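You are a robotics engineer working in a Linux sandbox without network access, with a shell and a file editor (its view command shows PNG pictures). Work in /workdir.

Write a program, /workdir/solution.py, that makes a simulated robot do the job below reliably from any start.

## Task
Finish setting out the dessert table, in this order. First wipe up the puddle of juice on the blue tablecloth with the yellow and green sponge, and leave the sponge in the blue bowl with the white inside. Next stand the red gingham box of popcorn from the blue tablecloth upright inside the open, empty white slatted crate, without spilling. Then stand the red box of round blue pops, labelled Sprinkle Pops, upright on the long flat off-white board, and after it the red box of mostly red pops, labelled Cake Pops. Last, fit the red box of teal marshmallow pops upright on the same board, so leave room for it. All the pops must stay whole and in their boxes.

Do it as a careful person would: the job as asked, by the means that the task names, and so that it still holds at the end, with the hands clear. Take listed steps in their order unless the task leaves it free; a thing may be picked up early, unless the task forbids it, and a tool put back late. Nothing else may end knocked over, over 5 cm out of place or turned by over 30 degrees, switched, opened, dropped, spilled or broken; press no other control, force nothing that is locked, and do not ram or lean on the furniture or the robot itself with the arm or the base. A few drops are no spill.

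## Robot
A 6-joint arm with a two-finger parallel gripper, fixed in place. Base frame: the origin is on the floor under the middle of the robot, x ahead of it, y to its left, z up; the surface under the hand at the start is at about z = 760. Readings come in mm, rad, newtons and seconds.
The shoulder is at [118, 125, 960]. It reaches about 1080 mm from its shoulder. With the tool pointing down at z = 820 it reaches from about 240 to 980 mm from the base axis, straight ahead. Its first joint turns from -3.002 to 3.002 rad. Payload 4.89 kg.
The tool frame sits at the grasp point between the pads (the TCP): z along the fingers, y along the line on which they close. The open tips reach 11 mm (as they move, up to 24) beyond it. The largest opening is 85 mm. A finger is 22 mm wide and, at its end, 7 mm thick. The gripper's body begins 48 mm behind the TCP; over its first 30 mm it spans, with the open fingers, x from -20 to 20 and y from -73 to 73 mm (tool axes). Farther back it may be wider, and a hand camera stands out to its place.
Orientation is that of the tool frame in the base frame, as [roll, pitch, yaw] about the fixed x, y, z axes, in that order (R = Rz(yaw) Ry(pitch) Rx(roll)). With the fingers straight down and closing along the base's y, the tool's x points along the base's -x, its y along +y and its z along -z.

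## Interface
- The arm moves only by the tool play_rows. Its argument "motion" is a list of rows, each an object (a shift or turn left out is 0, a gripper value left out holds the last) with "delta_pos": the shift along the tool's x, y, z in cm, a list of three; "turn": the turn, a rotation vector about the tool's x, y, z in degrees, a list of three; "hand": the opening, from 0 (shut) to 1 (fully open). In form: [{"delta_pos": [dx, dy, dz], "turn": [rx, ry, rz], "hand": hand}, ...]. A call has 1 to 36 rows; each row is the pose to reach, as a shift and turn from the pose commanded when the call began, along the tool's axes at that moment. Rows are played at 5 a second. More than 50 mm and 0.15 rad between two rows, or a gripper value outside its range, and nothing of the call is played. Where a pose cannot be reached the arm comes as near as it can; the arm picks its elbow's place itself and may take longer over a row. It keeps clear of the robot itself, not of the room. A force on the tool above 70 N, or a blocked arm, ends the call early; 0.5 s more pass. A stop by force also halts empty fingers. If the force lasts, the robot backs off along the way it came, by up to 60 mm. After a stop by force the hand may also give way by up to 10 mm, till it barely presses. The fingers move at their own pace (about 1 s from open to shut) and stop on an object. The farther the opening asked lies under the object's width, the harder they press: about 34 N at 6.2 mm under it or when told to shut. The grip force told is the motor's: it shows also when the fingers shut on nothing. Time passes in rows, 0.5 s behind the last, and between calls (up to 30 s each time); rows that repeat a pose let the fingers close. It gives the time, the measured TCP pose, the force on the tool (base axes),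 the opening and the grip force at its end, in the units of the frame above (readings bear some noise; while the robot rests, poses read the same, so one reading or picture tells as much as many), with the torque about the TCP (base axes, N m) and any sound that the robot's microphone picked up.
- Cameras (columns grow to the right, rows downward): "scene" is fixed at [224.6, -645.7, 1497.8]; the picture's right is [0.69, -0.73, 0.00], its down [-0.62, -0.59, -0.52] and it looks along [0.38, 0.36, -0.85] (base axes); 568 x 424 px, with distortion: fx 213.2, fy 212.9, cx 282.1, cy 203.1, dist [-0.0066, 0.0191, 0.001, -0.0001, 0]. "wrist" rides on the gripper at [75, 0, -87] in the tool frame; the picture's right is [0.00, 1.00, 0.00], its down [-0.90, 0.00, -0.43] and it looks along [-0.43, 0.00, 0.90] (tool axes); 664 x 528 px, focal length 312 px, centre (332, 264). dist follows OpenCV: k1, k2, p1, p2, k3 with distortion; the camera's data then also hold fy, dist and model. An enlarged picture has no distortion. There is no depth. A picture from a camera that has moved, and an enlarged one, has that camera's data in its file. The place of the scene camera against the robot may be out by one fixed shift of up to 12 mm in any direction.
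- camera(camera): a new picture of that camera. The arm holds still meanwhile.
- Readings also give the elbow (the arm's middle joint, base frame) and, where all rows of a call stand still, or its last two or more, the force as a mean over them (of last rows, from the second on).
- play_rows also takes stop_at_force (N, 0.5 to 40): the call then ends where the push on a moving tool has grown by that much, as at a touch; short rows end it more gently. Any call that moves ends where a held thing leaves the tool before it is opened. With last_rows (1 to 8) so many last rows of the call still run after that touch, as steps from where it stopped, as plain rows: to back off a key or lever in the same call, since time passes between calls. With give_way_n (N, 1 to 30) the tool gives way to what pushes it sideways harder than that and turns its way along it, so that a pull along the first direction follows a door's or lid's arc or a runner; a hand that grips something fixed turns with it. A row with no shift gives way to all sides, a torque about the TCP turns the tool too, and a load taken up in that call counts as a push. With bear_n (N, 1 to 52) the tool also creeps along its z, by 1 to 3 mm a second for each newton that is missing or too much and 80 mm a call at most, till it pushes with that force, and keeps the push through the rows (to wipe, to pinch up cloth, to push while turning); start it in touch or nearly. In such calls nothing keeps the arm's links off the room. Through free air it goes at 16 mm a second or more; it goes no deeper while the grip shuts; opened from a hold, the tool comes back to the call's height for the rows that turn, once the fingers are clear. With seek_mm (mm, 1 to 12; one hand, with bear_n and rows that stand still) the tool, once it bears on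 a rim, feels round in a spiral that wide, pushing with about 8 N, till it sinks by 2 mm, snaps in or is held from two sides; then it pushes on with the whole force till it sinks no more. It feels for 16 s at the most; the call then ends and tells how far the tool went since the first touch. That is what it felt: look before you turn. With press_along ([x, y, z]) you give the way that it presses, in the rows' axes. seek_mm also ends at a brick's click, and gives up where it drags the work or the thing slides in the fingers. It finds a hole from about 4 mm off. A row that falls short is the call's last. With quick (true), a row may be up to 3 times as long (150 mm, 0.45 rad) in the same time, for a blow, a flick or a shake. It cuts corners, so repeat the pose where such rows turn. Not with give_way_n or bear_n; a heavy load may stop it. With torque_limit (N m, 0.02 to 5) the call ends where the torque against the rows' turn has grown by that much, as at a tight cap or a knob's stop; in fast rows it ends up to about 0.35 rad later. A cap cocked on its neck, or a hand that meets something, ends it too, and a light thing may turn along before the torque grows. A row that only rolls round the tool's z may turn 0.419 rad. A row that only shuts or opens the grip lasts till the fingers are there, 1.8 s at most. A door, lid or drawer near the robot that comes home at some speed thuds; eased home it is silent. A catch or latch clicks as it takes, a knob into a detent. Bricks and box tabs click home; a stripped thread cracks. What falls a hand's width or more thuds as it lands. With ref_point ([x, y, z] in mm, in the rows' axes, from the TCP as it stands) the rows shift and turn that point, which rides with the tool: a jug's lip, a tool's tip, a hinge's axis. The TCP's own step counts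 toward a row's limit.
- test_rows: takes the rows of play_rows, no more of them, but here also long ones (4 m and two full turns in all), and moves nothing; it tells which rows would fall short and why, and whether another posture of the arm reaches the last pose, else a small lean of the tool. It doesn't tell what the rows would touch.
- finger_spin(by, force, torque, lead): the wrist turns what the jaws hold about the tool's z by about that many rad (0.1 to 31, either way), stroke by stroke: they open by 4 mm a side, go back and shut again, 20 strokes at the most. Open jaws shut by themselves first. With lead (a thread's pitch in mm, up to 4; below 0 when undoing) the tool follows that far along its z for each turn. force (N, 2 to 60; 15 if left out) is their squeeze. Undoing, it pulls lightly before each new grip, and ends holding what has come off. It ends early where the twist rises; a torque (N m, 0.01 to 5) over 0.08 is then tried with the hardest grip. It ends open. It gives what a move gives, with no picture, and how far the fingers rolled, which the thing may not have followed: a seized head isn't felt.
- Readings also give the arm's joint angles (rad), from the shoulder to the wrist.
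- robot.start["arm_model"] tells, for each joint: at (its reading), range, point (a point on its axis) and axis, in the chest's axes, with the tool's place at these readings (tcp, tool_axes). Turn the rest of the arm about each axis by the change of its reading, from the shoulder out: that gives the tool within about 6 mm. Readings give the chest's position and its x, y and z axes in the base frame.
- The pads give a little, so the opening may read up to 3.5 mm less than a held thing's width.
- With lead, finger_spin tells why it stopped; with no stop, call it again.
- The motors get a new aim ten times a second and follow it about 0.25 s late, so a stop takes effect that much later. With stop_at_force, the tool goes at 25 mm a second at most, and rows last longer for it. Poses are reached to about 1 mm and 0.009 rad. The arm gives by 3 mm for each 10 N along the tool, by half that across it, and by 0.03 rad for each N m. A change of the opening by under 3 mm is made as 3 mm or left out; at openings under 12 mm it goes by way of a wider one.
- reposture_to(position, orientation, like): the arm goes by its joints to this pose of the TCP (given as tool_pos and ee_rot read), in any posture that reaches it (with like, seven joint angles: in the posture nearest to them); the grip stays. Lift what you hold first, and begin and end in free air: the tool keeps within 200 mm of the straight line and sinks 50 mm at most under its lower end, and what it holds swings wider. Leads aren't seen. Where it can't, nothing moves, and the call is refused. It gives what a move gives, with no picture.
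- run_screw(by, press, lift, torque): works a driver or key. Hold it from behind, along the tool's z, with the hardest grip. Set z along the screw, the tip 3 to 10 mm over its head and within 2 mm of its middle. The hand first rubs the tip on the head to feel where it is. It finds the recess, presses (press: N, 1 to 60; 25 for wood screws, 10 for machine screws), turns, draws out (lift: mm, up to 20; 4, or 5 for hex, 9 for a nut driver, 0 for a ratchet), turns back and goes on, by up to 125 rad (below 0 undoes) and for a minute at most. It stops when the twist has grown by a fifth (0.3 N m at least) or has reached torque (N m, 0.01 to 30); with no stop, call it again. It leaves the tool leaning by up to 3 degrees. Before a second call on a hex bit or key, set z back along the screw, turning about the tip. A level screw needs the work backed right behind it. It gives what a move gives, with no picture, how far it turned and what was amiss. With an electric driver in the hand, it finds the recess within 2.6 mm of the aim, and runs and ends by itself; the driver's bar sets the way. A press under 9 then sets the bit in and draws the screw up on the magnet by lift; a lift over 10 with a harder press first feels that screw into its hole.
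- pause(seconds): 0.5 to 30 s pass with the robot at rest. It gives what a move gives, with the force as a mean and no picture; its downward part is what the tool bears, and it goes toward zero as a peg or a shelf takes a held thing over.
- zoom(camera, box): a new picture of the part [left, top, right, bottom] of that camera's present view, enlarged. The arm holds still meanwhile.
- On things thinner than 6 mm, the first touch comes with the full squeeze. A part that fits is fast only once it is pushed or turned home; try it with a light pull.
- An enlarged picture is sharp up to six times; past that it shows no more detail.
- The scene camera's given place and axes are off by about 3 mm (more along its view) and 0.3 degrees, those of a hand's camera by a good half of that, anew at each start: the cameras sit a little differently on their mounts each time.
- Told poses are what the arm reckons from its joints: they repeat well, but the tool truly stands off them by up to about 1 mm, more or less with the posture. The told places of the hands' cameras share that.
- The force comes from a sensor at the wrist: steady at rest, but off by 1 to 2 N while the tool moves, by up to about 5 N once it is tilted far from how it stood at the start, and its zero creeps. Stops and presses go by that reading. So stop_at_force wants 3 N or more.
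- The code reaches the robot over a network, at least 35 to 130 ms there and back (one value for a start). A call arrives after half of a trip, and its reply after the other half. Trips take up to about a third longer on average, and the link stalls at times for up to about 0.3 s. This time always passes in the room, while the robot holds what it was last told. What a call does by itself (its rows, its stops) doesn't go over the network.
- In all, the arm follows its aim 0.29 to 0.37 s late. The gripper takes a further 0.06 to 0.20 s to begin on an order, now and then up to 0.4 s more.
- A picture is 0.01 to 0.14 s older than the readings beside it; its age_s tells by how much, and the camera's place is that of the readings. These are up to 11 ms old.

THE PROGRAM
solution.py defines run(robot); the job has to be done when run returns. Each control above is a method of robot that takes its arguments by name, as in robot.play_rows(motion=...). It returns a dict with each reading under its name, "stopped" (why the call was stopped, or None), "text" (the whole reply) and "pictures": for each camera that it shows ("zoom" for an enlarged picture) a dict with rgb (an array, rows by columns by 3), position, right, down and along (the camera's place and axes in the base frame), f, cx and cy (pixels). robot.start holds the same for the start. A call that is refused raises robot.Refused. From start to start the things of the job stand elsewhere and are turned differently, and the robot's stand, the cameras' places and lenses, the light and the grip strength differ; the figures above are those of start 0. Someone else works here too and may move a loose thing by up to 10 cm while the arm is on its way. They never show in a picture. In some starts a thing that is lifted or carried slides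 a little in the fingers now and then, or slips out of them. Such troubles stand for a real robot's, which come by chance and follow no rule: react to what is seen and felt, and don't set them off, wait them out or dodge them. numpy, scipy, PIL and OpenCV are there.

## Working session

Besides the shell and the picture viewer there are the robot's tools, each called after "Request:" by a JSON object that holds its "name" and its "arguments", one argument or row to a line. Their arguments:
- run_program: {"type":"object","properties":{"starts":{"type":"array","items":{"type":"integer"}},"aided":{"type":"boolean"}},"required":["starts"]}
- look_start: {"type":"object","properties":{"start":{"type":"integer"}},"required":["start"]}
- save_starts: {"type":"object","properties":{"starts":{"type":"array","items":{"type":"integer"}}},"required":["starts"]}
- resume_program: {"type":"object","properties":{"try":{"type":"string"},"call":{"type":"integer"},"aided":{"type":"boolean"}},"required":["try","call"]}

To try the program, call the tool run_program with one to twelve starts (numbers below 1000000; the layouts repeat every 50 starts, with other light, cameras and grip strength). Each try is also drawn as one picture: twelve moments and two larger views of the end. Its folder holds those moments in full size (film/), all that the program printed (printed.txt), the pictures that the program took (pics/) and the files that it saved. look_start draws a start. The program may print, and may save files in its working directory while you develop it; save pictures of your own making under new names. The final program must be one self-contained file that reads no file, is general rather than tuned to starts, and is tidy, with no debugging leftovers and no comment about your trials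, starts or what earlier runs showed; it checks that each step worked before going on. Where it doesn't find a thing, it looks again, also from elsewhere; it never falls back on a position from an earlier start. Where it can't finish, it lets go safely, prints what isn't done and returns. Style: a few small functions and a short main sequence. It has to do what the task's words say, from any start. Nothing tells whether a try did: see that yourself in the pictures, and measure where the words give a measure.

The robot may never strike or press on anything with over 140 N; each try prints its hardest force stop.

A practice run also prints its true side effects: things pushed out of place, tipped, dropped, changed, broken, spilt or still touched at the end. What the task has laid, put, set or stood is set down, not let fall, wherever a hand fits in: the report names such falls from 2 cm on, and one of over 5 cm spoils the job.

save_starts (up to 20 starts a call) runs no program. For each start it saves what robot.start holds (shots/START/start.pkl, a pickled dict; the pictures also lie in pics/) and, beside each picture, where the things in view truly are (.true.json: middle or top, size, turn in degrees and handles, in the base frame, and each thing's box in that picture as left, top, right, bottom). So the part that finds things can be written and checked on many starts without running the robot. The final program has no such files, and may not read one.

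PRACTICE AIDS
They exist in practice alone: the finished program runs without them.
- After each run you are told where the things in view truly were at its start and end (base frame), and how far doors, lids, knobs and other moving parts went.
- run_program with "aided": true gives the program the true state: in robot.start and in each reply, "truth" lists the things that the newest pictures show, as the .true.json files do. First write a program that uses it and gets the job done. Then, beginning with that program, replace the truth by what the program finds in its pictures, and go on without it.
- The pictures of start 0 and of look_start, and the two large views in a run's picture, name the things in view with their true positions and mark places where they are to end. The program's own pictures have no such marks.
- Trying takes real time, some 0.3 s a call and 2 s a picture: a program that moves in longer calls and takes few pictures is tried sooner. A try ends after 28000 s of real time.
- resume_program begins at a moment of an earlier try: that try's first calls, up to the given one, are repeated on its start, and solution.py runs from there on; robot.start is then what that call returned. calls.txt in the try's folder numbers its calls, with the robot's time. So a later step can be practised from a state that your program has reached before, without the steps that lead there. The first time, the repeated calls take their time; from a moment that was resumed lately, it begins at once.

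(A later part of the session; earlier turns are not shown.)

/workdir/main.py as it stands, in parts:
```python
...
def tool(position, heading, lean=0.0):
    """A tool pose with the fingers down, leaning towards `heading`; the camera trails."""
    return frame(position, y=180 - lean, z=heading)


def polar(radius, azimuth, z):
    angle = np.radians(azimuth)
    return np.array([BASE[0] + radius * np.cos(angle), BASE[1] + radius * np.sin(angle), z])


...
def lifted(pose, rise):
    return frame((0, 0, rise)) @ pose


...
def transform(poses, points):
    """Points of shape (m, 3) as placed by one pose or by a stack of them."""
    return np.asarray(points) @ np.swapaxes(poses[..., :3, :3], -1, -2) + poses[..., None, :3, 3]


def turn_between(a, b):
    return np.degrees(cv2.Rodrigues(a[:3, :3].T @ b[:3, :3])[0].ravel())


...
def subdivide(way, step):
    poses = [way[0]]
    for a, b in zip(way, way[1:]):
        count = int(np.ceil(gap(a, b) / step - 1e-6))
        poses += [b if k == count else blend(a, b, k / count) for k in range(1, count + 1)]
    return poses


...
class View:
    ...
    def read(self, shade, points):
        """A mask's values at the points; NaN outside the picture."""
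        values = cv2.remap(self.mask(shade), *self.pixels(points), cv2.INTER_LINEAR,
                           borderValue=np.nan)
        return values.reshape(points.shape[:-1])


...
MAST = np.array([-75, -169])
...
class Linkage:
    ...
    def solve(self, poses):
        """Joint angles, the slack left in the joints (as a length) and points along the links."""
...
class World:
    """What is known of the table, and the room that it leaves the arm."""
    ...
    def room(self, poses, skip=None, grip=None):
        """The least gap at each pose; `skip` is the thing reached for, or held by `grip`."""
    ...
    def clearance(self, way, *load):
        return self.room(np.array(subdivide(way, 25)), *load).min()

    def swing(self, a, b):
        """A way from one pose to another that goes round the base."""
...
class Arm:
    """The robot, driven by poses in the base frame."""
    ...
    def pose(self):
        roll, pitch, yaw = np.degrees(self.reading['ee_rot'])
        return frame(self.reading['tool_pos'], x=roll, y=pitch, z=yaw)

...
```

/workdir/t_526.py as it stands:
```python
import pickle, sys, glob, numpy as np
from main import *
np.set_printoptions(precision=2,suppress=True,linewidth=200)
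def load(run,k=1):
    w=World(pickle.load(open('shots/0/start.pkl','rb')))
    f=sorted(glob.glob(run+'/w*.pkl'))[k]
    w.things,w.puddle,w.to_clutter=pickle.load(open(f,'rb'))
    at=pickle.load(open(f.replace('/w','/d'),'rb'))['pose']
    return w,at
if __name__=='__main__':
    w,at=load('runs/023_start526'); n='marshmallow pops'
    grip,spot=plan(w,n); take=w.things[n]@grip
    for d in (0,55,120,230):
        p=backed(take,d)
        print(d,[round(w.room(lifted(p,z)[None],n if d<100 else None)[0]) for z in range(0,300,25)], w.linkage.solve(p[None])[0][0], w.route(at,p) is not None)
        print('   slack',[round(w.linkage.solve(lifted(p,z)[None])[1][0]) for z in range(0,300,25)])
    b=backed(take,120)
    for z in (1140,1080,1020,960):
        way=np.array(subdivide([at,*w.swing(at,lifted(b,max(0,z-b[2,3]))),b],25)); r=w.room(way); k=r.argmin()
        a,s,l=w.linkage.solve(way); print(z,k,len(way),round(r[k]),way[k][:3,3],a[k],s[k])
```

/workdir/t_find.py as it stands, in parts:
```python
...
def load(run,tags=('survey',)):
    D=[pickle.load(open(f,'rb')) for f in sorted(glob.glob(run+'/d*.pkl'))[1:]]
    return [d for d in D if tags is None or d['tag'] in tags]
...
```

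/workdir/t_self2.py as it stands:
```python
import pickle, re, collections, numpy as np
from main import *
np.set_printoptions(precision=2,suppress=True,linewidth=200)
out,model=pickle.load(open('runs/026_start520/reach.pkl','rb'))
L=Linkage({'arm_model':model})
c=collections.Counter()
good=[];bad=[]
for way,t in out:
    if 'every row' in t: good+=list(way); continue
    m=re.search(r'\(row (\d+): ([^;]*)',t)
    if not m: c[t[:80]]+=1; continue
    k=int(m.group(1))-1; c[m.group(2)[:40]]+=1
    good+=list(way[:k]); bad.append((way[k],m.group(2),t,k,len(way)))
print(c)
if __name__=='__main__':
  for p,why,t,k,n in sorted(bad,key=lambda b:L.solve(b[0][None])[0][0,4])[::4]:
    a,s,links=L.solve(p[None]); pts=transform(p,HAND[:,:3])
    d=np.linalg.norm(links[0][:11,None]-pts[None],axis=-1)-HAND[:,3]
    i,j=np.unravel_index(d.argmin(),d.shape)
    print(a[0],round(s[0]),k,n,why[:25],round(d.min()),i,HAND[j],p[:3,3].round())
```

```bash
cd /workdir && cat src/d_act.py
```

```text
# ---------------------------------------------------------------- moving

class Arm:
    """The robot, driven by poses in the base frame."""

    def __init__(self, robot):
        self.robot, self.reading, self.opening, self.hold = robot, robot.start, OPEN, None

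    @property
    def pose(self):
        roll, pitch, yaw = np.degrees(self.reading['ee_rot'])
        return frame(self.reading['tool_pos'], x=roll, y=pitch, z=yaw)

    def look(self):
        picture = self.robot.camera(camera='wrist')['pictures']['wrist']
        return View(picture, self.hold.corners(self.pose) if self.hold else None)

    def play(self, poses, opening=None, **options):
        """One call of rows; whether it was stopped early."""
        rows = [{'delta_pos': list(transform(np.linalg.inv(self.pose), pose[None, :3, 3])[0] / 10),
                 'turn': list(turn_between(self.pose, pose))} for pose in poses]
        if opening is not None:
            self.opening, rows = opening, [{**row, 'hand': opening / OPEN} for row in rows]
        self.reading = self.robot.play_rows(motion=rows, **options)
        if self.hold and self.reading['gripper_force'] < 2.5:
            self.reading = {**self.robot.pause(seconds=1), 'stopped': self.reading['stopped']}
        if self.hold and self.reading['gripper_force'] < 2.5:
            name, self.hold = self.hold.name, None
            raise Trouble(f'the {name} slipped out of the fingers')
        return bool(self.reading['stopped'])

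    def glide(self, way, speed, **options):
        """Go through the poses with a soft start and end; whether it was stopped early."""
        way = [self.pose, *way]
        marks = np.cumsum([0] + [gap(a, b) + 1e-3 for a, b in zip(way, way[1:])])
        calls = int(np.ceil(marks[-1] / speed / 6))
        count = int(np.ceil(marks[-1] / speed / calls * 5)) + 2
        pace = np.minimum(np.minimum(np.arange(count), np.arange(count)[::-1]) + 1, 3)
        for call in range(calls):
            along = (call + np.cumsum(pace) / pace.sum()) / calls * marks[-1]
            places = np.interp(along, marks, np.arange(len(way))).clip(max=len(way) - 1 - 1e-9)
            if self.play([blend(way[int(k)], way[int(k) + 1], k % 1) for k in places], **options):
                return True
        return False

    def move(self, *way, speed=220, **options):
        stopped = self.glide(way, speed, **options)
        if stopped or gap(self.pose, way[-1]) > 20:
            raise Trouble(f"the arm did not get through ({self.reading['stopped'] or 'fell short'})")

    def feel(self, pose, speed):
        """Go towards a pose until something is touched; whether it was."""
        return self.glide([pose], speed, stop_at_force=4.5)

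    def squeeze(self, force):
        """Close step by step until the grip is firm enough, and no firmer."""
        for _ in range(4):
            self.play([self.pose], self.opening - 3.05)
            if self.reading['gripper_force'] >= force:
                break
        return self.reading['gripper_force'] > force / 2

    def release(self):
        self.hold = None
        self.play([self.pose], OPEN)


def way_to(arm, world, pose):
    way = world.route(arm.pose, pose)
    if way is None:
        raise Trouble('there is no free way for the arm')
    return way[1:]


def withdraw(arm, world, name):
    """Draw the open fingers straight back from a thing."""
    for reach in range(STANDOFF, 20, -20):
        if world.clearance([backed(arm.pose, 10), backed(arm.pose, reach)], name) > 0:
            return arm.move(backed(arm.pose, reach), speed=80)


def look_over(arm, world, attempt):
    """Pictures of the table from a near and a far arc; each attempt uses other places."""
    arm.move(*way_to(arm, world, tool(polar(400, 0, 1220), 0, -25)))
    views = [arm.look()]
    table = tablecloth(views)[1]
    ahead = bearing(GRID[table & (RANGE < RANGE[table].min() + 60)].mean(axis=0) - BASE)
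    ahead += (0, 9, -5)[attempt % 3]
    inset = (0, 50, 25)[attempt % 3]
    poses = [tool(polar(450 + inset, ahead + turn, 1220), ahead + turn, -5)
             for turn in (-35, -5, 25, 55)]
    poses += [tool(polar(790 - inset, ahead + turn, 1200), ahead + turn + 190, -28)
              for turn in (32, 12, -8, -28)]
    for pose in poses:
        if way := world.route(arm.pose, pose):
            arm.glide(way[1:], 220)
            views.append(arm.look())
    return views


def survey(arm, world, attempt):
    world.update(look_over(arm, world, attempt))
    if world.missing():
        raise Trouble(f"not found: {', '.join(world.missing())}")


def check_table(arm, world):
    """A new picture, in which all must still stand where it was."""
    view = arm.look()
    moved = [name for name in world.moved([view]) if not (arm.hold and name == arm.hold.name)]
    if moved:
        raise Trouble(f'the {moved[0]} is no longer where it was')
    return view


def sight(arm, world, name, close_views):
    """Look at a thing from where the hand is, and bring its pose up to date."""
    close_views.append(check_table(arm, world))
    known = world.things[name]
    close = fit(name, known, close_views)
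    pose = fit(name, known, close_views + world.views, (6, 3, 3, 2))
    if quality(name, pose, close_views, 6) < 0.85 * quality(name, close, close_views, 6):
        pose = close
    if quality(name, pose, close_views) < 0.25 or gap(pose, known) > 70 or shift(pose, known) > 20:
        raise Trouble(f'the {name} is no longer where it was')
    world.things[name] = pose


# ---------------------------------------------------------------- the job

def grasp(arm, world, name, grip):
    """Slip the open fingers round a thing and grip it."""
    arm.move(world.things[name] @ grip, speed=25, stop_at_force=7)
    opening, force = (46, 7) if name == 'sponge' else (KINDS[name].size[1] - 1, 18)
    arm.play([arm.pose], opening)
    if not arm.squeeze(force):
        raise Trouble(f'the fingers missed the {name}')
    view = arm.look()
    arm.hold = Hold(name, world.things.pop(name), arm.pose, view)


def pick(arm, world, name, grip):
    """Close in on a thing, looking again on the way, and grip it."""
    take = world.things[name] @ grip
    world.tried.append(take)
    far = backed(take, FAR)
    roomy = world.clearance([far, take], name) > 15 and world.route(arm.pose, far)
    *across, entry = way_to(arm, world, far if roomy else backed(take, STANDOFF))
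    arm.move(*across)
    check_table(arm, world)
    arm.move(entry)
    close_views = []
    for stop in (STANDOFF, CLOSE) if roomy else (CLOSE,):
        sight(arm, world, name, close_views)
        arm.move(backed(world.things[name] @ grip, stop), speed=120)
    sight(arm, world, name, close_views)
    grasp(arm, world, name, grip)


def legs(hold, way):
    """A way in short legs, each with its pace. Near the table a box goes slowly, so that the
    hand would not run into it after a slip."""
    ceiling = TABLE + hold.planned[2, 3] + 2 * HOVER if hold.name in BOXES else 0
    for low, stretch in itertools.groupby(subdivide(way, 30)[1:], lambda at: at[2, 3] < ceiling):
        stretch = list(stretch)
        for leg in np.array_split(stretch, len(stretch) // (6 if low else 12) + 1):
            yield leg, {'speed': 45, 'stop_at_force': 7} if low else {'speed': 120}


def carry(arm, world, spot, regrips=5):
    """Take the load to just over a spot. If it slides, set it down and grip it anew."""
    hold = arm.hold
    way = world.haul(arm.pose, spot @ hold.planned, hold.name, hold.planned)[1]
    if way is None:
        raise Trouble(f'there is no free way for the {hold.name}')
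    for leg, pace in legs(hold, way[:-1]):
        sag = max(0, hold.landing(spot)[0][2, 3] - way[-1][2, 3])
        arm.move(*lifted(leg, sag), **pace)
        if hold.name in BOXES and arm.reading['gripper_force'] < 16:
            arm.squeeze(16)
        held_well = hold.follow(check_table(arm, world), arm.pose) and not hold.slid()
        if regrips and not held_well and (rest := parking(world, arm.pose, hold)) is not None:
            set_down(arm, world, rest)
            grasp(arm, world, hold.name, hold.planned)
            return carry(arm, world, spot, regrips - 1)


def wipe(arm, world):
    """Rub the held sponge over the puddle until no juice shows."""
    grip = arm.hold.grip
    around = ndimage.binary_dilation(world.puddle, iterations=10)
    for _ in range(4):
        way = plan_wipe(world, grip)
        carry(arm, world, way[0] @ np.linalg.inv(grip))
        if not arm.feel(lifted(way[0], -12), 12):
            raise Trouble('the sponge did not meet the table')
        for stroke in np.reshape(way, (-1, 3, 4, 4)):
            rise = arm.pose[2, 3] - stroke[0][2, 3]
            arm.glide([lifted(pose, rise) for pose in stroke], 70, bear_n=6,
                      press_along=list(-arm.pose[2, :3]))
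        middle = frame(GRID[around].mean(axis=0), z=bearing(way[0][:3, 1]) - 90)
        carry(arm, world, middle @ tool((60, 0, 240), 0) @ np.linalg.inv(grip))
        world.puddle = juice([check_table(arm, world)], around)
        if world.puddle.sum() * CELL ** 2 < 100:
            world.done.add('juice')
            return
    raise Trouble('some juice is left')


def touch_down(arm, spot, least_rise, tolerance):
    """Bring the load over a spot and lower it; whether it is then borne about as foreseen."""
    hold, grip = arm.hold, arm.hold.grip
    touch = hold.landing(spot)[0]
    height = arm.pose[2, 3] - touch[2, 3]
    rise = max(15 - height, least_rise)
    arm.move(lifted(arm.pose, rise), lifted(touch, height + rise), speed=60)
    touched = arm.feel(lifted(touch, 8), 25) or arm.feel(lifted(touch, -14), 10)
    hold.follow(arm.look(), arm.pose)
    return ((touched or hold.name == 'sponge') and gap(hold.grip, grip) < 22
            and arm.pose[2, 3] - touch[2, 3] < tolerance)


def roll_upright(arm, spot):
    """Roll a box that has pivoted in the pads back on its lowest edge; whether it is upright."""
    hold = arm.hold
    if abs(hold.tilt()) > 3:
        way = hold.landing(spot)
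        way[:, :3, 3] += arm.pose[:3, 3] - way[0, :3, 3] - UP
        if not arm.glide(way[1:], 15, stop_at_force=15):
            hold.grip = np.linalg.inv(spot) @ arm.pose
        hold.follow(arm.look(), arm.pose)
    return abs(hold.tilt()) < 8


def set_down(arm, world, spot):
    """Lower the load until it stands on a spot, and let go."""
    name = arm.hold.name
    for attempt, tolerance in enumerate((8, 12, 35, 35, 35, 35)):
        borne = touch_down(arm, spot, 10 * (attempt > 0), tolerance)
        if borne and roll_upright(arm, spot):
            break
    if not borne:
        raise Trouble(f'the {name} would not go down on its spot')
    arm.release()
    world.things[name] = spot


def confirm(world, name, view):
    """See that a thing stands upright and well within its home."""
    pose, home = world.things[name], HOMES[name]
    if name == 'popcorn':
        there = gingham_end(pose, view) > 0.35
    else:
        pose = fit(name, pose, [view])
        there = quality(name, pose, [view]) > 0.35
    if not there or outside(home, world.things[home], pose[:3, 3]) > -45:
        raise Trouble(f'the {name} is not seen standing on its spot')
    world.things[name] = pose
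    world.done.add(name)


def put_away(arm, world, name):
    grip, spot = plan(world, name, arm.pose)
    pick(arm, world, name, grip)
    if name == 'sponge' and 'juice' not in world.done:
        wipe(arm, world)
    carry(arm, world, spot)
    set_down(arm, world, spot)
    withdraw(arm, world, name)
    confirm(world, name, arm.look())


def stand_back(arm, world):
    """Raise the hand high over the board and the crate, and see that all is still in place."""
    ahead = bearing((world.things['board'] + world.things['crate'])[:3, 3] / 2 - BASE)
    arm.move(*way_to(arm, world, tool(polar(780, ahead, 1200), ahead + 190, -28)))
    check_table(arm, world)


def let_go(arm, world, name):
    """Set down what is held, below the hand or where it came from, and draw the hand clear."""
    for _ in range(5):
        try:
            if arm.hold:
                spot = parking(world, arm.pose, arm.hold)
                if spot is None or world.access(name, spot, arm.hold.planned) < 5:
                    carry(arm, world, spot := arm.hold.origin)
                set_down(arm, world, spot)
            arm.release()
            return withdraw(arm, world, name)
        except (Trouble, arm.robot.Refused) as trouble:
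            print(f'While letting go: {trouble}.')
    arm.hold = None
    arm.feel(lifted(arm.pose, TABLE + 30 - arm.pose[2, 3]), 25)
    arm.release()


def run(robot):
    arm, world = Arm(robot), World(robot.start)
    for attempt in range(15):
        name = None
        try:
            survey(arm, world, attempt)
            for name in HOMES:
                if name not in world.done:
                    put_away(arm, world, name)
            name = None
            stand_back(arm, world)
            print('The dessert table is set out.')
            return
        except (Trouble, robot.Refused) as trouble:
            print(f'Looking again: {trouble}.')
            if name:
                let_go(arm, world, name)
    print('Not done:', ', '.join(name for name in ('juice', *HOMES) if name not in world.done))
```

```bash
cd /workdir && cp main.py solution.py && awk 'length>100 {print FILENAME": "FNR": "length": "$0}' src/*.py; python -m pyflakes main.py 2>&1 | head; python - <<'E'
import ast,re,collections
s=open('main.py').read()
t=ast.parse(s)
names=[]
for n in ast.walk(t):
    if isinstance(n,(ast.FunctionDef,ast.ClassDef)): names.append(n.name)
for n in t.body:
    if isinstance(n,ast.Assign):
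        for x in ast.walk(n.targets[0]):
            if isinstance(x,ast.Name): names.append(x.id)
for n in names:
    if len(re.findall(r'\b'+n+r'\b',s))<2: print('unused',n)
L=sorted(((n.end_lineno-n.lineno+1,n.name) for n in ast.walk(t) if isinstance(n,ast.FunctionDef)),reverse=True)
print(len(L),L[:12])
E
cat ed.py; cat dbg.py; cat l2.sh; ls runs | tail -5
```

```text
src/b_see.py: 195: 101:         beyond = outside(name, frame(z=yaw), lattice(span, span, [0])) + WALL / 2 * (name == 'crate')
src/b_see.py: 278: 107:             (end, -width / 2 - margin, -margin), (end, width / 2 + margin, height + margin - 2), (1200, 3))
src/b_see.py: 303: 101:             likeness = [self.likeness(view, pose) for pose in before @ slides @ np.linalg.inv(pivot)]
src/c_plan.py: 11: 102: FINGER = np.vstack([balls((-11, 42, -26), (11, 52, 15), 5), balls((-18, 40, -48), (18, 68, -24), 12)])
src/c_plan.py: 22: 104: TABLE_LEEWAY = np.repeat((0, 1000, 10), (len(LINK_RADII), 2 * len(FINGER), len(HAND) - 2 * len(FINGER)))
src/c_plan.py: 135: 104:         for guess in candidates(name, self.views, free & self.vacant(GRID), 20 if name in BOXES else 7):
src/c_plan.py: 229: 102:             ends.append(np.array([np.hypot(*offset[:2]), bearing(offset), pose[2, 3], heading, lean]))
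src/c_plan.py: 252: 102:                 across = self.swing(*(lifted(end, max(0, z - end[2, 3])) for end in (out, ending[0])))
src/c_plan.py: 286: 106:                 settings = min((settings[:k] + (value,) + settings[k + 1:] for value in values), key=cost)
src/c_plan.py: 305: 104:     outline = transform(spot, lattice((-1, 0, 1), (-1, 0, 1), [0]) * (length / 2 + 8, width / 2 + 8, 0))
src/c_plan.py: 360: 104:             room = min(world.access(name, spot, grip), world.clearance([over, spot @ grip], name, grip))
src/c_plan.py: 362: 109:                 alike.setdefault((index, grip[1, 1] > 0), []).append((cost + extra + risk(room), grip, spot))
src/d_act.py: 49: 101:             raise Trouble(f"the arm did not get through ({self.reading['stopped'] or 'fell short'})")
python3.13: No module named pyflakes
112 [(28, 'solve'), (22, 'colour_mask'), (20, 'wipe'), (20, 'grips'), (19, 'update'), (19, 'plan_wipe'), (19, 'candidates'), (18, 'run'), (18, 'choices'), (17, 'look_over'), (16, 'pick'), (16, 'let_go')]
def sub(path,old,new):
    s=open(path).read(); assert old in s,(path,old); open(path,'w').write(s.replace(old,new))
A,B,C,D=['src/'+f for f in ('a_head.py','b_see.py','c_plan.py','d_act.py')]


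# ---- development logging
import pickle as _pk, traceback as _tb, time as _t
_F=open('log.txt','w')
def _log(*a): print(*a,file=_F,flush=True)
def _p(p): return '(%.0f %.0f %.0f %.1f)'%(*p[:3,3],bearing(p[:3,0]))
_n=[0]
_look=Arm.look
def look(self):
    r=self.robot.camera(camera='wrist'); _n[0]+=1
    _pk.dump(dict(pic=r['pictures']['wrist'],pose=self.pose,tag='',hold=self.hold and (self.hold.name,self.hold.grip),truth=r.get('truth')),open('d%03d.pkl'%_n[0],'wb'))
    _log('  look',_n[0])
    return View(r['pictures']['wrist'],self.hold.corners(self.pose) if self.hold else None)
Arm.look=look
_play=Arm.play
def play(self,poses,opening=None,**o):
    try: return _play(self,poses,opening,**o)
    finally:
        r=self.reading
        if opening is not None or o or r['stopped']: _log('   play',len(poses),opening,{k:v for k,v in o.items() if k!='press_along'},np.round(r['tool_pos'],1),'F',np.round(r['ft_force'],1),'w',r['gripper_width'],r['gripper_force'],(r['stopped'] or '')[:70])
Arm.play=play
def _wrap(owner,name,show):
    f=owner[name] if isinstance(owner,dict) else getattr(owner,name)
    def g(*a,**k):
        try: r=f(*a,**k)
        except Trouble as e: _log('TROUBLE in',name,e); raise
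        _log(name,show(r,*a)); return r
    if isinstance(owner,dict): owner[name]=g
    else: setattr(owner,name,g)
_G=globals()
def _upd(r,w,v):
    _pk.dump((w.things,w.puddle,w.to_clutter),open('w%03d.pkl'%_n[0],'wb'))
    return ' '.join(n[:4]+_p(p)+'%.2f'%(quality(n,p,v)*likeness(n,p,v)) for n,p in w.things.items())+' puddle %d'%(w.puddle.sum()*16)
_wrap(World,'update',_upd)
_wrap(_G,'plan',lambda r,w,n,h:'%s lean %.0f x %.0f spot %s access %.0f %.0f'%(n,np.degrees(np.arctan2(-r[0][2,0],-r[0][2,2])),r[0][0,3],_p(r[1]),w.access(n,w.things[n],r[0]),w.access(n,r[1],r[0])))
_wrap(_G,'sight',lambda r,a,w,n,c:n+_p(w.things[n])+' q %.2f'%quality(n,w.things[n],c))
_wrap(_G,'confirm',lambda r,w,n,v:n+_p(w.things[n])+' %.2f'%(gingham_end(w.things[n],v) if n=='popcorn' else quality(n,w.things[n],[v])))
def _fol(r,h,v,hand):
    d=h.planned@np.linalg.inv(h.grip)
    m=(h.planned-h.grip)[:3,3]
    return '%d x%.1f z%.1f tilt %.1f like %.2f'%(r,m[0],m[2],np.degrees(np.arctan2(d[0,2],d[2,2])),h.likeness(v,hand@np.linalg.inv(h.grip)))
_wrap(Hold,'follow',_fol)
def _mv(r,w,views):
    return ' '.join('%s %.2f'%(n[:3],b) for n in w.things if (b:=w.bareness(n,views))>0.04 and not (n=='sponge' and n in w.done))
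_wrap(World,'moved',_mv)
_wrap(_G,'juice',lambda r,*a:r.sum()*16)
for _k in ('set_down','pick','grasp','withdraw','wipe','carry'): _wrap(_G,_k,lambda r,a,*b:'done t=%.0f'%a.reading['time'])
grep -v "^moved $\|^  look\|^juice\|^withdraw\|^set_down done\|^carry done" runs/$1/log.txt | sed -E 's/\{.stop_at_force.: ([0-9.]+)\}/s\1/; s/stopped in row ([0-9]+): the force on the tool.*/TOUCH\1/; s/ None / /; s/ +/ /g; s/^update.*(popc\([^)]*\)[0-9.]+)/update \1/' | cut -c1-${2:-200}
032_start724
032_start732
032_start741
032_start744
033_start732
```

```bash
cd /workdir && head -c 3000 runs/033_start732/printed.txt; cat t_732.py; ls runs/033_start732; cat runs/033_start732/calls.txt | tail -5
```

```text
[ 217.2 -438.4 1080.2] None [99.9, 113.0, 1368.0]
would fall short: row 4, 5, 6, 7 (row 4: the arm would meet the robot's body; short by 7.0 mm and 0.0 rad; no clear posture reaches the last pose from here; it does with the tool turned by [-0.192, 0.087, -0.157] rad about the base axes)
time: 148.6
tool_pos: [217.2, -438.8, 1047.9]
ee_rot: [3.141, 0.611, 2.724]
ft_force: [-0.6, 0.8, 1.3]
torque: [-0.04, 0.03, -0.03]
gripper_width: 84.7
gripper_force: 0.0
joint angles: [-1.848, -0.257, 0.0, 2.178, 2.019, 0.967, -1.4]
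elbow: [96.0, 101.9, 1371.0]
out of reach, approached as far as the arm can: row 4 (row 4: the arm would meet the robot's body; short by 7.0 mm and 0.0 rad)
joints allow a turn about the tool's z of: [0.0, -1.571]
chest position: [-0.2, -0.2, 960.0]
chest axes: [[1.0, 0.0, 0.0], [0.0, 1.0, 0.0], [0.0, 0.0, 1.0]]
from t_sv import *
from t_526 import load
np.set_printoptions(precision=2,suppress=True,linewidth=200)
run='runs/032_start732'; w,_=load(run,0)
L=open(run+'/log.txt').read().split('\n'); k=0
for l in L:
    if l.startswith('  look'): k=int(l.split()[1])
    if l.startswith('plan popc'): break
at=ld(run,k)['pose']; w.things['sponge']=lifted(w.things['bowl'],8)
g,s=plan(w,'popcorn',at); take=w.things['popcorn']@g
far=backed(take,FAR); roomy=w.clearance([far,take],'popcorn')>15 and w.route(at,far); print(bool(roomy))
way=np.array(subdivide(w.route(at,far if roomy else backed(take,120)),40)); a,sl,li=w.linkage.solve(way); r=w.room(way)
for j in range(len(way)-14,len(way)): print(way[j][:3,3].round(),a[j],round(sl[j]),round(r[j]))
print(ld(run,k+1)['pose'][:3,3])
calls.txt
film
film.png
pics
printed.txt
solution.py
57 134.2 s camera
58 146.9 s play_rows
59 147.0 s camera
60 147.1 s test_rows
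61 148.6 s play_rows
```

```bash
cd /workdir && cat > probe_body.py <<'E'


def run(robot):
    import pickle
    arm, world = Arm(robot), World(robot.start)
    rng = np.random.default_rng(1)
    out = []
    while len(out) < 500:
        az = rng.uniform(-135, -70) if len(out) % 3 else rng.uniform(-135, 135)
        target = tool(polar(rng.uniform(260, 650), az, rng.uniform(800, 1000)), az + rng.uniform(-180, 180), rng.uniform(0, 75))
        if world.room(target[None])[0] < 2:
            continue
        top = lifted(target, 1140 - target[2, 3])
        way = [*world.swing(arm.pose, top), target]
        if world.clearance(way) < 1:
            continue
        for step in (40, 60, 80, 120, 200):
            poses = subdivide([way[0]] + way[1:-1][::-1][::max(1, step // 30)][::-1] + [target], step)[1:]
            if len(poses) <= 36:
                break
        rows = [{'delta_pos': list(transform(np.linalg.inv(arm.pose), pose[None, :3, 3])[0] / 10),
                 'turn': list(turn_between(arm.pose, pose))} for pose in poses]
        try:
            text = robot.test_rows(motion=rows)['text']
        except robot.Refused as e:
            text = 'REFUSED ' + str(e)
        out.append((np.array(poses), text))
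    pickle.dump((out, robot.start['arm_model']), open('body.pkl', 'wb'))
    print(sum('short' in t for _, t in out), 'of', len(out))
E
cat main.py probe_body.py > solution.py
```

```text
(no output)
```

Request:
{"name": "run_program", "arguments": {
  "starts": [732]
}}

```text
start 732: the program ran to its end; ended at 38 s after 500 calls; force stops 0; side effects: sponge was laid on the spill, not wiped over it; picture: runs/034_start732/film.png
truly, at the start (base frame, mm): sponge middle [364.0, -311.0, 776.0]; spare bowl top [752.0, 108.0, 768.0], turned -35.0 degrees; gingham popcorn box middle [307.0, -482.0, 842.0], turned 157.0 degrees; sprinkle pop box middle [686.0, -403.0, 816.0], turned -135.0 degrees; long white board middle [909.0, -517.0, 764.0], turned -135.0 degrees; cake pop box middle [778.0, -240.0, 816.0], turned -135.0 degrees; marshmallow pop box middle [474.0, -403.0, 816.0], turned -135.0 degrees; red cake pop middle [771.0, -227.0, 855.0], turned -135.0 degrees; red cake pop middle [800.0, -197.0, 861.0], turned -136.0 degrees; marshmallow pop middle [495.0, -362.0, 859.0], turned -136.0 degrees; blue sprinkle cake pop middle [767.0, -274.0, 863.0], turned -136.0 degrees; red cake pop middle [792.0, -249.0, 864.0], turned -135.0 degrees; marshmallow pop middle [478.0, -378.0, 864.0], turned -135.0 degrees; red cake pop middle [818.0, -224.0, 862.0], turned -134.0 degrees; marshmallow pop middle [507.0, -392.0, 862.0], turned -134.0 degrees; marshmallow pop middle [462.0, -395.0, 865.0], turned -135.0 degrees
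truly, at the end (base frame, mm): sponge middle [364.0, -311.0, 776.0]; spare bowl top [752.0, 108.0, 768.0], turned -35.0 degrees; gingham popcorn box middle [307.0, -482.0, 842.0], turned 157.0 degrees; sprinkle pop box middle [686.0, -403.0, 816.0], turned -135.0 degrees; long white board middle [909.0, -517.0, 764.0], turned -135.0 degrees; cake pop box middle [778.0, -240.0, 816.0], turned -135.0 degrees; marshmallow pop box middle [474.0, -403.0, 816.0], turned -135.0 degrees; red cake pop middle [771.0, -227.0, 855.0], turned -135.0 degrees; red cake pop middle [800.0, -197.0, 861.0], turned -136.0 degrees; marshmallow pop middle [495.0, -362.0, 859.0], turned -136.0 degrees; blue sprinkle cake pop middle [767.0, -274.0, 863.0], turned -136.0 degrees; red cake pop middle [792.0, -249.0, 864.0], turned -135.0 degrees; marshmallow pop middle [478.0, -378.0, 864.0], turned -135.0 degrees; red cake pop middle [818.0, -224.0, 862.0], turned -134.0 degrees; marshmallow pop middle [507.0, -392.0, 862.0], turned -134.0 degrees; marshmallow pop middle [462.0, -395.0, 865.0], turned -135.0 degrees
188 of 500
```

```bash
cd /workdir && cp main.py solution.py && cat > t_body.py <<'E'
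import pickle,re,collections,sys
from main import *
np.set_printoptions(precision=2,suppress=True,linewidth=200)
out,model=pickle.load(open(sys.argv[1],'rb'))
w=World({'arm_model':model})
c=collections.Counter()
rows=[]
for poses,t in out:
    m=re.search(r'\(row (\d+): ([^;)]*)',t)
    if not m: c['ok' if 'REFUSED' not in t else t[:60]]+=1; continue
    c[m.group(2)]+=1
    k=int(m.group(1))-1
    a,sl,li=w.linkage.solve(poses[k][None])
    rows.append((m.group(2),k,len(poses),poses[k][:3,3].round(),a[0],round(w.room(poses[k][None])[0]),li[0]))
print(c)
for r in sorted(rows,key=lambda r:(r[0],r[4][0]))[:200:3]: print(r[0][-22:],*r[1:6])
E
python t_body.py runs/034_start732/body.pkl
```

```text
Counter({'ok': 312, 'joint 6 at its end (1 is at the shoulder': 167, "the arm would meet the robot's body": 21})
 (1 is at the shoulder 30 36 [  90. -270. 1140.] [-1.66 -0.56  2.01  1.46  1.91  1.55] 15
 (1 is at the shoulder 29 35 [ 101. -325. 1139.] [-1.6  -0.4   1.93  1.53  1.93  1.58] 37
 (1 is at the shoulder 15 20 [  80. -491. 1140.] [-1.56  0.06  1.57  1.51  2.09  1.8 ] 48
 (1 is at the shoulder 14 21 [ 127. -453. 1138.] [-1.52 -0.07  1.68  1.58  1.95  1.66] 54
 (1 is at the shoulder 13 20 [ 153. -375. 1137.] [-1.5  -0.22  1.79  1.49  1.86  1.83] 57
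 (1 is at the shoulder 27 35 [ 141. -338. 1139.] [-1.48 -0.34  1.88  1.51  1.92  1.67] 60
 (1 is at the shoulder 25 35 [ 220. -516. 1138.] [-1.44  0.11  1.46  1.55  1.74  1.76] 63
 (1 is at the shoulder 13 20 [ 131. -332. 1137.] [-1.4  -0.31  1.9   1.48  2.09  1.78] 72
 (1 is at the shoulder 14 19 [ 140. -627. 1138.] [-1.4   0.42  1.19  1.44  2.29  1.83] 54
 (1 is at the shoulder 14 22 [ 130. -360. 1136.] [-1.39 -0.16  1.78  1.36  2.13  2.03] 73
 (1 is at the shoulder 25 33 [ 187. -405. 1139.] [-1.39 -0.12  1.71  1.5   1.92  1.82] 75
 (1 is at the shoulder 27 34 [ 133. -306. 1139.] [-1.38 -0.35  1.92  1.42  2.09  1.85] 76
 (1 is at the shoulder 13 20 [ 160. -442. 1137.] [-1.37  0.02  1.61  1.42  2.11  1.97] 78
 (1 is at the shoulder 14 22 [ 136. -516. 1137.] [-1.37  0.17  1.53  1.48  2.32  1.88] 56
 (1 is at the shoulder 12 20 [ 267. -522. 1136.] [-1.35  0.21  1.35  1.46  1.77  2.04] 66
 (1 is at the shoulder 14 21 [ 140. -441. 1137.] [-1.34  0.03  1.65  1.41  2.27  1.98] 64
 (1 is at the shoulder 27 36 [ 126. -260. 1140.] [-1.33 -0.46  1.99  1.37  2.15  1.87] 82
 (1 is at the shoulder 13 20 [ 191. -574. 1136.] [-1.32  0.35  1.26  1.36  2.24  1.95] 63
 (1 is at the shoulder 12 21 [ 259. -384. 1135.] [-1.31 -0.13  1.71  1.52  1.74  1.9 ] 86
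 (1 is at the shoulder 24 35 [ 309. -446. 1136.] [-1.3   0.02  1.56  1.56  1.62  1.93] 86
 (1 is at the shoulder 24 36 [ 309. -479. 1136.] [-1.29  0.11  1.46  1.53  1.68  1.95] 78
 (1 is at the shoulder 24 30 [ 253. -427. 1139.] [-1.28  0.01  1.58  1.45  1.87  1.98] 89
 (1 is at the shoulder 25 36 [ 205. -446. 1137.] [-1.27  0.08  1.55  1.36  2.12  2.04] 82
 (1 is at the shoulder 27 35 [ 180. -501. 1138.] [-1.27  0.25  1.41  1.23  2.35  2.15] 49
 (1 is at the shoulder 28 35 [ 139. -421. 1140.] [-1.26  0.06  1.68  1.23  2.47  2.18] 25
 (1 is at the shoulder 25 36 [ 247. -588. 1137.] [-1.25  0.45  1.1   1.27  2.2   2.03] 79
 (1 is at the shoulder 13 20 [ 167. -459. 1137.] [-1.24  0.23  1.47  1.04  2.42  2.35] 35
 (1 is at the shoulder 12 20 [ 284. -529. 1135.] [-1.24  0.3   1.26  1.36  1.98  2.02] 73
 (1 is at the shoulder 25 31 [ 246. -591. 1139.] [-1.23  0.48  1.07  1.21  2.27  2.07] 66
 (1 is at the shoulder 12 21 [ 286. -493. 1135.] [-1.23  0.2   1.38  1.42  1.94  1.98] 76
 (1 is at the shoulder 25 33 [ 179. -353. 1139.] [-1.22 -0.1   1.74  1.28  2.21  2.13] 78
 (1 is at the shoulder 24 36 [ 246. -382. 1136.] [-1.22 -0.05  1.65  1.39  1.96  2.06] 97
 (1 is at the shoulder 24 33 [ 290. -464. 1138.] [-1.21  0.14  1.44  1.43  1.91  1.99] 83
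 (1 is at the shoulder 12 20 [ 260. -390. 1135.] [-1.21 -0.03  1.62  1.41  1.92  2.06] 97
 (1 is at the shoulder 24 36 [ 303. -533. 1136.] [-1.21  0.34  1.2   1.33  1.98  2.06] 79
 (1 is at the shoulder 12 21 [ 296. -525. 1134.] [-1.2   0.32  1.23  1.33  2.02  2.06] 79
 (1 is at the shoulder 25 31 [ 203. -465. 1140.] [-1.19  0.26  1.41  1.05  2.38  2.34] 43
 (1 is at the shoulder 24 36 [ 176. -315. 1136.] [-1.18 -0.19  1.83  1.27  2.23  2.14] 73
 (1 is at the shoulder 24 34 [ 251. -370. 1137.] [-1.17 -0.06  1.66  1.37  2.01  2.07] 102
 (1 is at the shoulder 24 33 [ 294. -576. 1138.] [-1.16  0.54  0.97  1.08  2.25  2.19] 69
 (1 is at the shoulder 24 35 [ 361. -497. 1136.] [-1.15  0.28  1.25  1.39  1.84  2.07] 84
 (1 is at the shoulder 24 34 [ 236. -309. 1137.] [-1.13 -0.19  1.77  1.33  2.02  2.1 ] 105
 (1 is at the shoulder 12 20 [ 336. -469. 1136.] [-1.13  0.23  1.33  1.36  1.93  2.1 ] 84
 (1 is at the shoulder 25 31 [ 195. -389. 1140.] [-1.12  0.15  1.57  0.94  2.42  2.48] 36
 (1 is at the shoulder 12 20 [ 264. -273. 1135.] [-1.11 -0.26  1.81  1.35  1.88  2.14] 107
 (1 is at the shoulder 12 20 [ 244. -402. 1135.] [-1.09  0.16  1.5   1.08  2.27  2.36] 66
 (1 is at the shoulder 24 36 [ 221. -379. 1136.] [-1.09  0.14  1.55  0.97  2.34  2.47] 50
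 (1 is at the shoulder 24 32 [ 214. -384. 1138.] [-1.07  0.12  1.6   1.01  2.43  2.41] 34
 (1 is at the shoulder 24 36 [ 319. -355. 1135.] [-1.07  0.01  1.57  1.32  1.91  2.24] 102
 (1 is at the shoulder 24 35 [ 367. -505. 1136.] [-1.05  0.46  1.04  1.1   2.08  2.28] 102
 (1 is at the shoulder 24 36 [ 310. -475. 1136.] [-1.03  0.45  1.14  0.87  2.33  2.47] 53
 (1 is at the shoulder 24 29 [ 277. -256. 1140.] [-0.86  0.04  1.62  0.87  2.18  2.63] 83
 (1 is at the shoulder 24 31 [ 417. -174. 1140.] [-0.58  0.15  1.42  0.9   1.93  2.72] 81
 (1 is at the shoulder 16 23 [ 191.  512. 1139.] [ 0.77  0.41  1.22  0.62  0.93 -2.78] 69
 (1 is at the shoulder 16 26 [ 221.  553. 1134.] [ 0.92  0.25  1.29  1.29  1.27 -2.28] 169
 (1 is at the shoulder 20 25 [  -1.  602. 1140.] [ 1.14  0.3   1.34  1.15  0.79 -2.22] 128
 meet the robot's body 16 20 [ 100. -457. 1087.] [-1.89 -0.39  2.27  2.43  1.37 -0.31] 5
 meet the robot's body 18 26 [  -7. -310. 1138.] [-1.64 -0.45  2.14  1.74  2.4   1.5 ] 38
 meet the robot's body 17 22 [  34. -395. 1139.] [-1.53 -0.15  1.87  1.54  2.38  1.83] 42
 meet the robot's body 16 22 [  50. -452. 1138.] [-1.47 -0.01  1.79  1.59  2.47  1.81] 25
 meet the robot's body 17 27 [ 109.  340. 1136.] [ 0.71 -0.21  1.78  0.96  1.18 -2.64] 21
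 meet the robot's body 19 32 [  52.  441. 1135.] [ 1.37 -0.24  1.87  1.8   1.72  0.7 ] 23
 meet the robot's body 24 30 [-172.  489. 1140.] [ 1.75 -0.14  1.88  2.19  1.54 -0.07] 72
```

```bash
cd /workdir && cat >> t_body.py <<'E'
print()
for r in sorted(rows,key=lambda r:(r[0],r[4][0])):
    if 'body' in r[0]: print(*r[1:6],'pan-roll %.2f'%(r[4][0]-r[4][5]), 'elbow',r[6][0].round(),'wrist',r[6][8].round())
print(model['point'])
E
python t_body.py runs/034_start732/body.pkl | tail -24; grep -n "MAST" t_self*.py | head; ls t_self*; sed -n 1,40p t_self4.py
```

```text
 meet the robot's body 24 30 [-172.  489. 1140.] [ 1.75 -0.14  1.88  2.19  1.54 -0.07] 72

20 24 [-127. -462. 1140.] [-1.93 -0.13  2.    2.36  2.22  0.85] 1 pan-roll -2.78 elbow [  79.   51. 1381.] wrist [ -60. -320. 1257.]
16 20 [ 100. -457. 1087.] [-1.89 -0.39  2.27  2.43  1.37 -0.31] 5 pan-roll -1.58 elbow [ 112.  155. 1352.] wrist [ -14. -221. 1228.]
19 25 [ -27. -348. 1140.] [-1.66 -0.3   2.06  1.74  2.48  1.6 ] 23 pan-roll -3.26 elbow [  71.  126. 1366.] wrist [  36. -280. 1287.]
16 23 [  53. -288. 1139.] [-1.65 -0.5   2.03  1.53  2.09  1.57] 17 pan-roll -3.21 elbow [  75.  204. 1333.] wrist [  44. -210. 1350.]
18 26 [  -7. -310. 1138.] [-1.64 -0.45  2.14  1.74  2.4   1.5 ] 38 pan-roll -3.14 elbow [  73.  183. 1343.] wrist [  44. -228. 1293.]
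16 22 [  63. -389. 1139.] [-1.61 -0.21  1.83  1.55  2.07  1.71] 38 pan-roll -3.33 elbow [  64.   88. 1376.] wrist [  47. -326. 1357.]
17 21 [  38. -362. 1139.] [-1.6  -0.26  1.9   1.54  2.21  1.74] 41 pan-roll -3.35 elbow [  64.  108. 1371.] wrist [  50. -306. 1341.]
17 22 [  34. -395. 1139.] [-1.53 -0.15  1.87  1.54  2.38  1.83] 42 pan-roll -3.36 elbow [  58.   62. 1381.] wrist [  74. -349. 1317.]
16 23 [  44. -470. 1139.] [-1.5   0.04  1.71  1.53  2.44  1.86] 31 pan-roll -3.35 elbow [  61.  -19. 1385.] wrist [  92. -426. 1309.]
15 21 [  81. -303. 1137.] [-1.47 -0.42  2.01  1.52  2.2   1.69] 59 pan-roll -3.17 elbow [  43.  173. 1348.] wrist [  83. -240. 1339.]
16 22 [  50. -452. 1138.] [-1.47 -0.01  1.79  1.59  2.47  1.81] 25 pan-roll -3.28 elbow [  60.    4. 1385.] wrist [ 100. -400. 1300.]
16 22 [  62. -437. 1138.] [-1.46  0.02  1.72  1.39  2.42  2.01] 35 pan-roll -3.47 elbow [  61.   -6. 1385.] wrist [ 108. -414. 1318.]
34 35 [ 224. -474.  816.] [-1.39  0.94  2.46  4.5   1.82  0.13] 3 pan-roll -1.51 elbow [ 123. -336. 1212.] wrist [ 104. -232.  810.]
17 27 [ 109.  340. 1136.] [ 0.71 -0.21  1.78  0.96  1.18 -2.64] 21 pan-roll 3.35 elbow [  -7.  -57. 1376.] wrist [ 308.  213. 1377.]
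17 29 [ 143.  395. 1135.] [ 0.8  -0.13  1.7   1.16  1.22 -2.46] 52 pan-roll 3.26 elbow [  21.  -39. 1381.] wrist [ 312.  257. 1383.]
20 33 [  21.  407. 1135.] [ 1.22 -0.25  1.8   1.48  1.39 -1.94] 10 pan-roll 3.16 elbow [  24. -100. 1371.] wrist [ 166.  290. 1380.]
19 32 [  52.  441. 1135.] [ 1.37 -0.24  1.87  1.8   1.72  0.7 ] 23 pan-roll 0.67 elbow [  39. -101. 1372.] wrist [ 123.  306. 1351.]
22 32 [ -51.  467. 1137.] [ 1.49 -0.21  1.85  1.88  1.51 -0.26] 40 pan-roll 1.74 elbow [  53.  -89. 1375.] wrist [  87.  324. 1346.]
23 33 [-104.  424. 1138.] [ 1.6  -0.17  1.74  1.61  1.5  -1.13] 59 pan-roll 2.73 elbow [  62.  -70. 1379.] wrist [  49.  345. 1376.]
24 30 [-172.  489. 1140.] [ 1.75 -0.14  1.88  2.19  1.54 -0.07] 72 pan-roll 1.81 elbow [  71.  -59. 1381.] wrist [  -2.  344. 1310.]
28 32 [-212.  385. 1028.] [2.19 0.4  1.46 1.07 2.18 2.63] 84 pan-roll -0.43 elbow [ -37.  135. 1351.] wrist [-269.  458. 1232.]
[[60.0, 0.0, 0.0], [114.9, 126.6, 0.0], [114.9, 126.6, 0.0], [55.1, 9.8, 424.9], [414.2, -146.0, 403.7], [464.7, -29.5, 403.7], [556.3, -69.5, 303.6]]
t_self4.py:11:    m=(np.linalg.norm(l[...,:2]-MAST,axis=-1)-LINK_RADII)
t_self.py
t_self2.py
t_self3.py
t_self4.py
from t_self2 import *
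G=np.array(good); B=np.array([b[0] for b in bad if 'meet' in b[1] or "can't" in b[1]])
print(np.array(model['point']).round(0), np.array(model['axis']).round(2))
def f(P):
    a,s,l=L.solve(P); pts=np.concatenate([l[:,11:],transform(P,HAND[:,:3])],1); rad=np.r_[LINK_RADII[11:],HAND[:,3]]
    ac=np.c_[-np.sin(a[:,0]),np.cos(a[:,0]),0*a[:,0]]
    sh=BASE+138*ac; u=(l[:,0]-BASE)/L.upper
    t=((pts-sh[:,None])*u[:,None]).sum(-1).clip(0,L.upper)
    d=(np.linalg.norm(pts-sh[:,None]-t[...,None]*u[:,None],axis=-1)-rad).min(1)
    col=(np.linalg.norm(pts-np.c_[BASE[0]+0*pts[...,:1],0*pts[...,:1],pts[...,2:].clip(max=1000)],axis=-1)-rad).min(1)
    m=(np.linalg.norm(l[...,:2]-MAST,axis=-1)-LINK_RADII)
    return a,s,d,col,m.min(1),m.argmin(1)
aG,sG,dG,cG,mG,_=f(G); aB,sB,dB,cB,mB,k=f(B)
for i in np.where(aB[:,4]<2.3)[0]: print(aB[i],'sl %.0f upper %.0f col %.0f mast %.0f'%(sB[i],dB[i],cB[i],mB[i]),k[i])
print('good upper',np.sort(dG)[:12],'\ncol',np.sort(cG)[:12],'\nmast',np.sort(mG)[:12],'\nbend',np.sort(aG[:,2])[-10:],'\nswivel',np.sort(aG[:,4])[:10],'\nslack',np.sort(sG)[:10])
```

```bash
cd /workdir && cat >> t_body.py <<'E'
G=[]
for poses,t in out:
    m=re.search(r'\(row (\d+): ([^;)]*)',t)
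    G+=list(poses[:int(m.group(1))-1] if m else poses)
G=np.array(G); 
a,sl,li=w.linkage.solve(G)
d=np.linalg.norm(li[:,:10,:2]-MAST,axis=-1); k=d.argmin(1)
print('GOOD')
for i in np.argsort(a[:,0])[:25]: print(a[i],G[i][:3,3].round(),'mast',d[i].min().round(),li[i,k[i]].round())
print()
for i in np.argsort(d.min(1))[:15]: print(a[i],G[i][:3,3].round(),'mast',d[i].min().round(),li[i,k[i]].round())
E
python t_body.py runs/034_start732/body.pkl | sed -n '/GOOD/,$p'
```

```text
GOOD
[-2.46 -0.73  2.54  1.6   0.58 -1.82] [ 144. -367. 1034.] mast 102.0 [ -33.  -76. 1178.]
[-2.46 -0.75  2.45  1.49  0.58 -1.82] [ 144. -367. 1069.] mast 101.0 [ -34.  -77. 1216.]
[-2.46 -0.6   2.7   1.88  0.58 -1.82] [ 144. -367.  963.] mast 104.0 [ -31.  -75. 1101.]
[-2.46 -0.68  2.62  1.73  0.58 -1.82] [ 144. -367.  998.] mast 102.0 [ -33.  -76. 1140.]
[-2.46 -0.76  2.37  1.39  0.58 -1.82] [ 144. -367. 1105.] mast 101.0 [ -34.  -77. 1254.]
[-2.46 -0.76  2.28  1.3   0.58 -1.82] [ 144. -367. 1140.] mast 101.0 [ -34.  -77. 1291.]
[-2.37 -0.76  2.28  1.41  0.6  -1.71] [ 161. -367. 1139.] mast 95.0 [ -29.  -86. 1288.]
[-2.28 -0.74  2.28  1.51  0.63 -1.6 ] [ 178. -367. 1139.] mast 89.0 [ -23.  -96. 1285.]
[-2.2  -0.73  2.28  1.61  0.67 -1.5 ] [ 195. -366. 1138.] mast 84.0 [ -18. -108. 1283.]
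[-2.11 -0.71  2.28  1.69  0.71 -1.41] [ 212. -364. 1137.] mast 80.0 [ -11. -120. 1282.]
[-2.1  -0.67  2.28  2.24  1.67  0.14] [ -23. -358. 1140.] mast 69.0 [ -17. -131. 1275.]
[-2.1  -0.65  2.41  2.39  1.67  0.14] [ -23. -358. 1089.] mast 70.0 [ -17. -131. 1221.]
[-2.1  -0.6   2.52  2.56  1.67  0.14] [ -23. -358. 1039.] mast 71.0 [ -16. -130. 1166.]
[-2.1  -0.5   2.63  2.76  1.67  0.14] [ -23. -358.  988.] mast 72.0 [ -15. -128. 1111.]
[-2.03 -0.64  2.26  2.22  1.64  0.1 ] [   6. -371. 1139.] mast 68.0 [ -12. -144. 1281.]
[-2.02 -0.69  2.27  1.76  0.76 -1.33] [ 230. -361. 1137.] mast 80.0 [  -4. -132. 1282.]
[-1.96 -0.61  2.23  2.19  1.61  0.07] [  38. -381. 1138.] mast 72.0 [  -4. -157. 1287.]
[-1.94 -0.66  2.26  1.82  0.8  -1.26] [ 247. -357. 1136.] mast 84.0 [   5. -144. 1283.]
[-1.9  -0.73  2.44  2.09  1.8   0.51] [  43. -297. 1044.] mast 106.0 [  19. -121. 1221.]
[-1.9  -0.74  2.32  1.96  1.8   0.51] [  43. -297. 1092.] mast 106.0 [  19. -121. 1272.]
[-1.9  -0.74  2.19  1.85  1.8   0.51] [  43. -297. 1140.] mast 106.0 [  19. -121. 1323.]
[-1.9  -0.69  2.55  2.25  1.8   0.51] [  43. -297.  996.] mast 106.0 [  20. -120. 1169.]
[-1.9  -0.61  2.66  2.44  1.8   0.51] [  43. -297.  948.] mast 107.0 [  20. -119. 1117.]
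[-1.89 -0.43  2.15  2.28  1.37 -0.31] [ 100. -457. 1140.] mast 60.0 [ -21. -195. 1288.]
[-1.88 -0.4   2.46  2.62  1.08 -0.65] [ 179. -435. 1037.] mast 65.0 [ -10. -166. 1166.]

[-1.89 -0.43  2.15  2.28  1.37 -0.31] [ 100. -457. 1140.] mast 60.0 [ -21. -195. 1288.]
[-1.88 -0.33  2.53  2.75  1.08 -0.65] [ 179. -435. 1003.] mast 65.0 [ -10. -166. 1132.]
[-1.88 -0.4   2.46  2.62  1.08 -0.65] [ 179. -435. 1037.] mast 65.0 [ -10. -166. 1166.]
[-1.88 -0.45  2.39  2.5   1.08 -0.65] [ 179. -435. 1072.] mast 65.0 [ -10. -166. 1201.]
[-1.88 -0.51  2.24  2.28  1.08 -0.65] [ 179. -435. 1140.] mast 65.0 [ -10. -166. 1269.]
[-1.88 -0.49  2.32  2.39  1.08 -0.65] [ 179. -435. 1106.] mast 65.0 [ -10. -166. 1235.]
[-1.88 -0.24  2.59  2.9   1.08 -0.65] [ 179. -435.  969.] mast 65.0 [ -10. -166. 1098.]
[-2.03 -0.64  2.26  2.22  1.64  0.1 ] [   6. -371. 1139.] mast 68.0 [ -12. -144. 1281.]
[-2.1  -0.67  2.28  2.24  1.67  0.14] [ -23. -358. 1140.] mast 69.0 [ -17. -131. 1275.]
[-2.1  -0.65  2.41  2.39  1.67  0.14] [ -23. -358. 1089.] mast 70.0 [ -17. -131. 1221.]
[-2.1  -0.6   2.52  2.56  1.67  0.14] [ -23. -358. 1039.] mast 71.0 [ -16. -130. 1166.]
[-1.96 -0.61  2.23  2.19  1.61  0.07] [  38. -381. 1138.] mast 72.0 [  -4. -157. 1287.]
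[-2.1  -0.5   2.63  2.76  1.67  0.14] [ -23. -358.  988.] mast 72.0 [ -15. -128. 1111.]
[-1.82 -0.49  2.22  2.27  1.11 -0.64] [ 198. -431. 1139.] mast 74.0 [  -1. -176. 1274.]
[-1.88 -0.59  2.21  2.16  1.59  0.03] [  70. -388. 1137.] mast 77.0 [  -2. -144. 1294.]
```

```bash
cd /workdir && cat > probe_body.py <<'E'


def run(robot):
    import pickle
    arm, world = Arm(robot), World(robot.start)
    rng = np.random.default_rng(1)
    out = []
    while len(out) < 500:
        target = tool((rng.uniform(-100, 350), rng.uniform(-750, -250), rng.uniform(850, 880)), rng.uniform(-110, 20), rng.uniform(25, 75))
        a, slack, links = world.linkage.solve(target[None])
        if slack[0] < 2 or not -2.3 < a[0, 0] < -1.6 or world.room(target[None])[0] < -25:
            continue
        top = lifted(target, 1180 - target[2, 3])
        way = world.swing(arm.pose, top)
        poses = way[1:][::-1][::max(1, len(way) // 10)][::-1] + subdivide([top, target], 17)[1:]
        if len(poses) > 36:
            continue
        rows = [{'delta_pos': list(transform(np.linalg.inv(arm.pose), pose[None, :3, 3])[0] / 10),
                 'turn': list(turn_between(arm.pose, pose))} for pose in poses]
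        try:
            text = robot.test_rows(motion=rows)['text']
        except robot.Refused as e:
            text = 'REFUSED ' + str(e)
        out.append((np.array(poses), text))
    pickle.dump((out, robot.start['arm_model']), open('body.pkl', 'wb'))
    print(sum('short' in t for _, t in out), 'of', len(out))
E
cat main.py probe_body.py > solution.py
```

```text
(no output)
```

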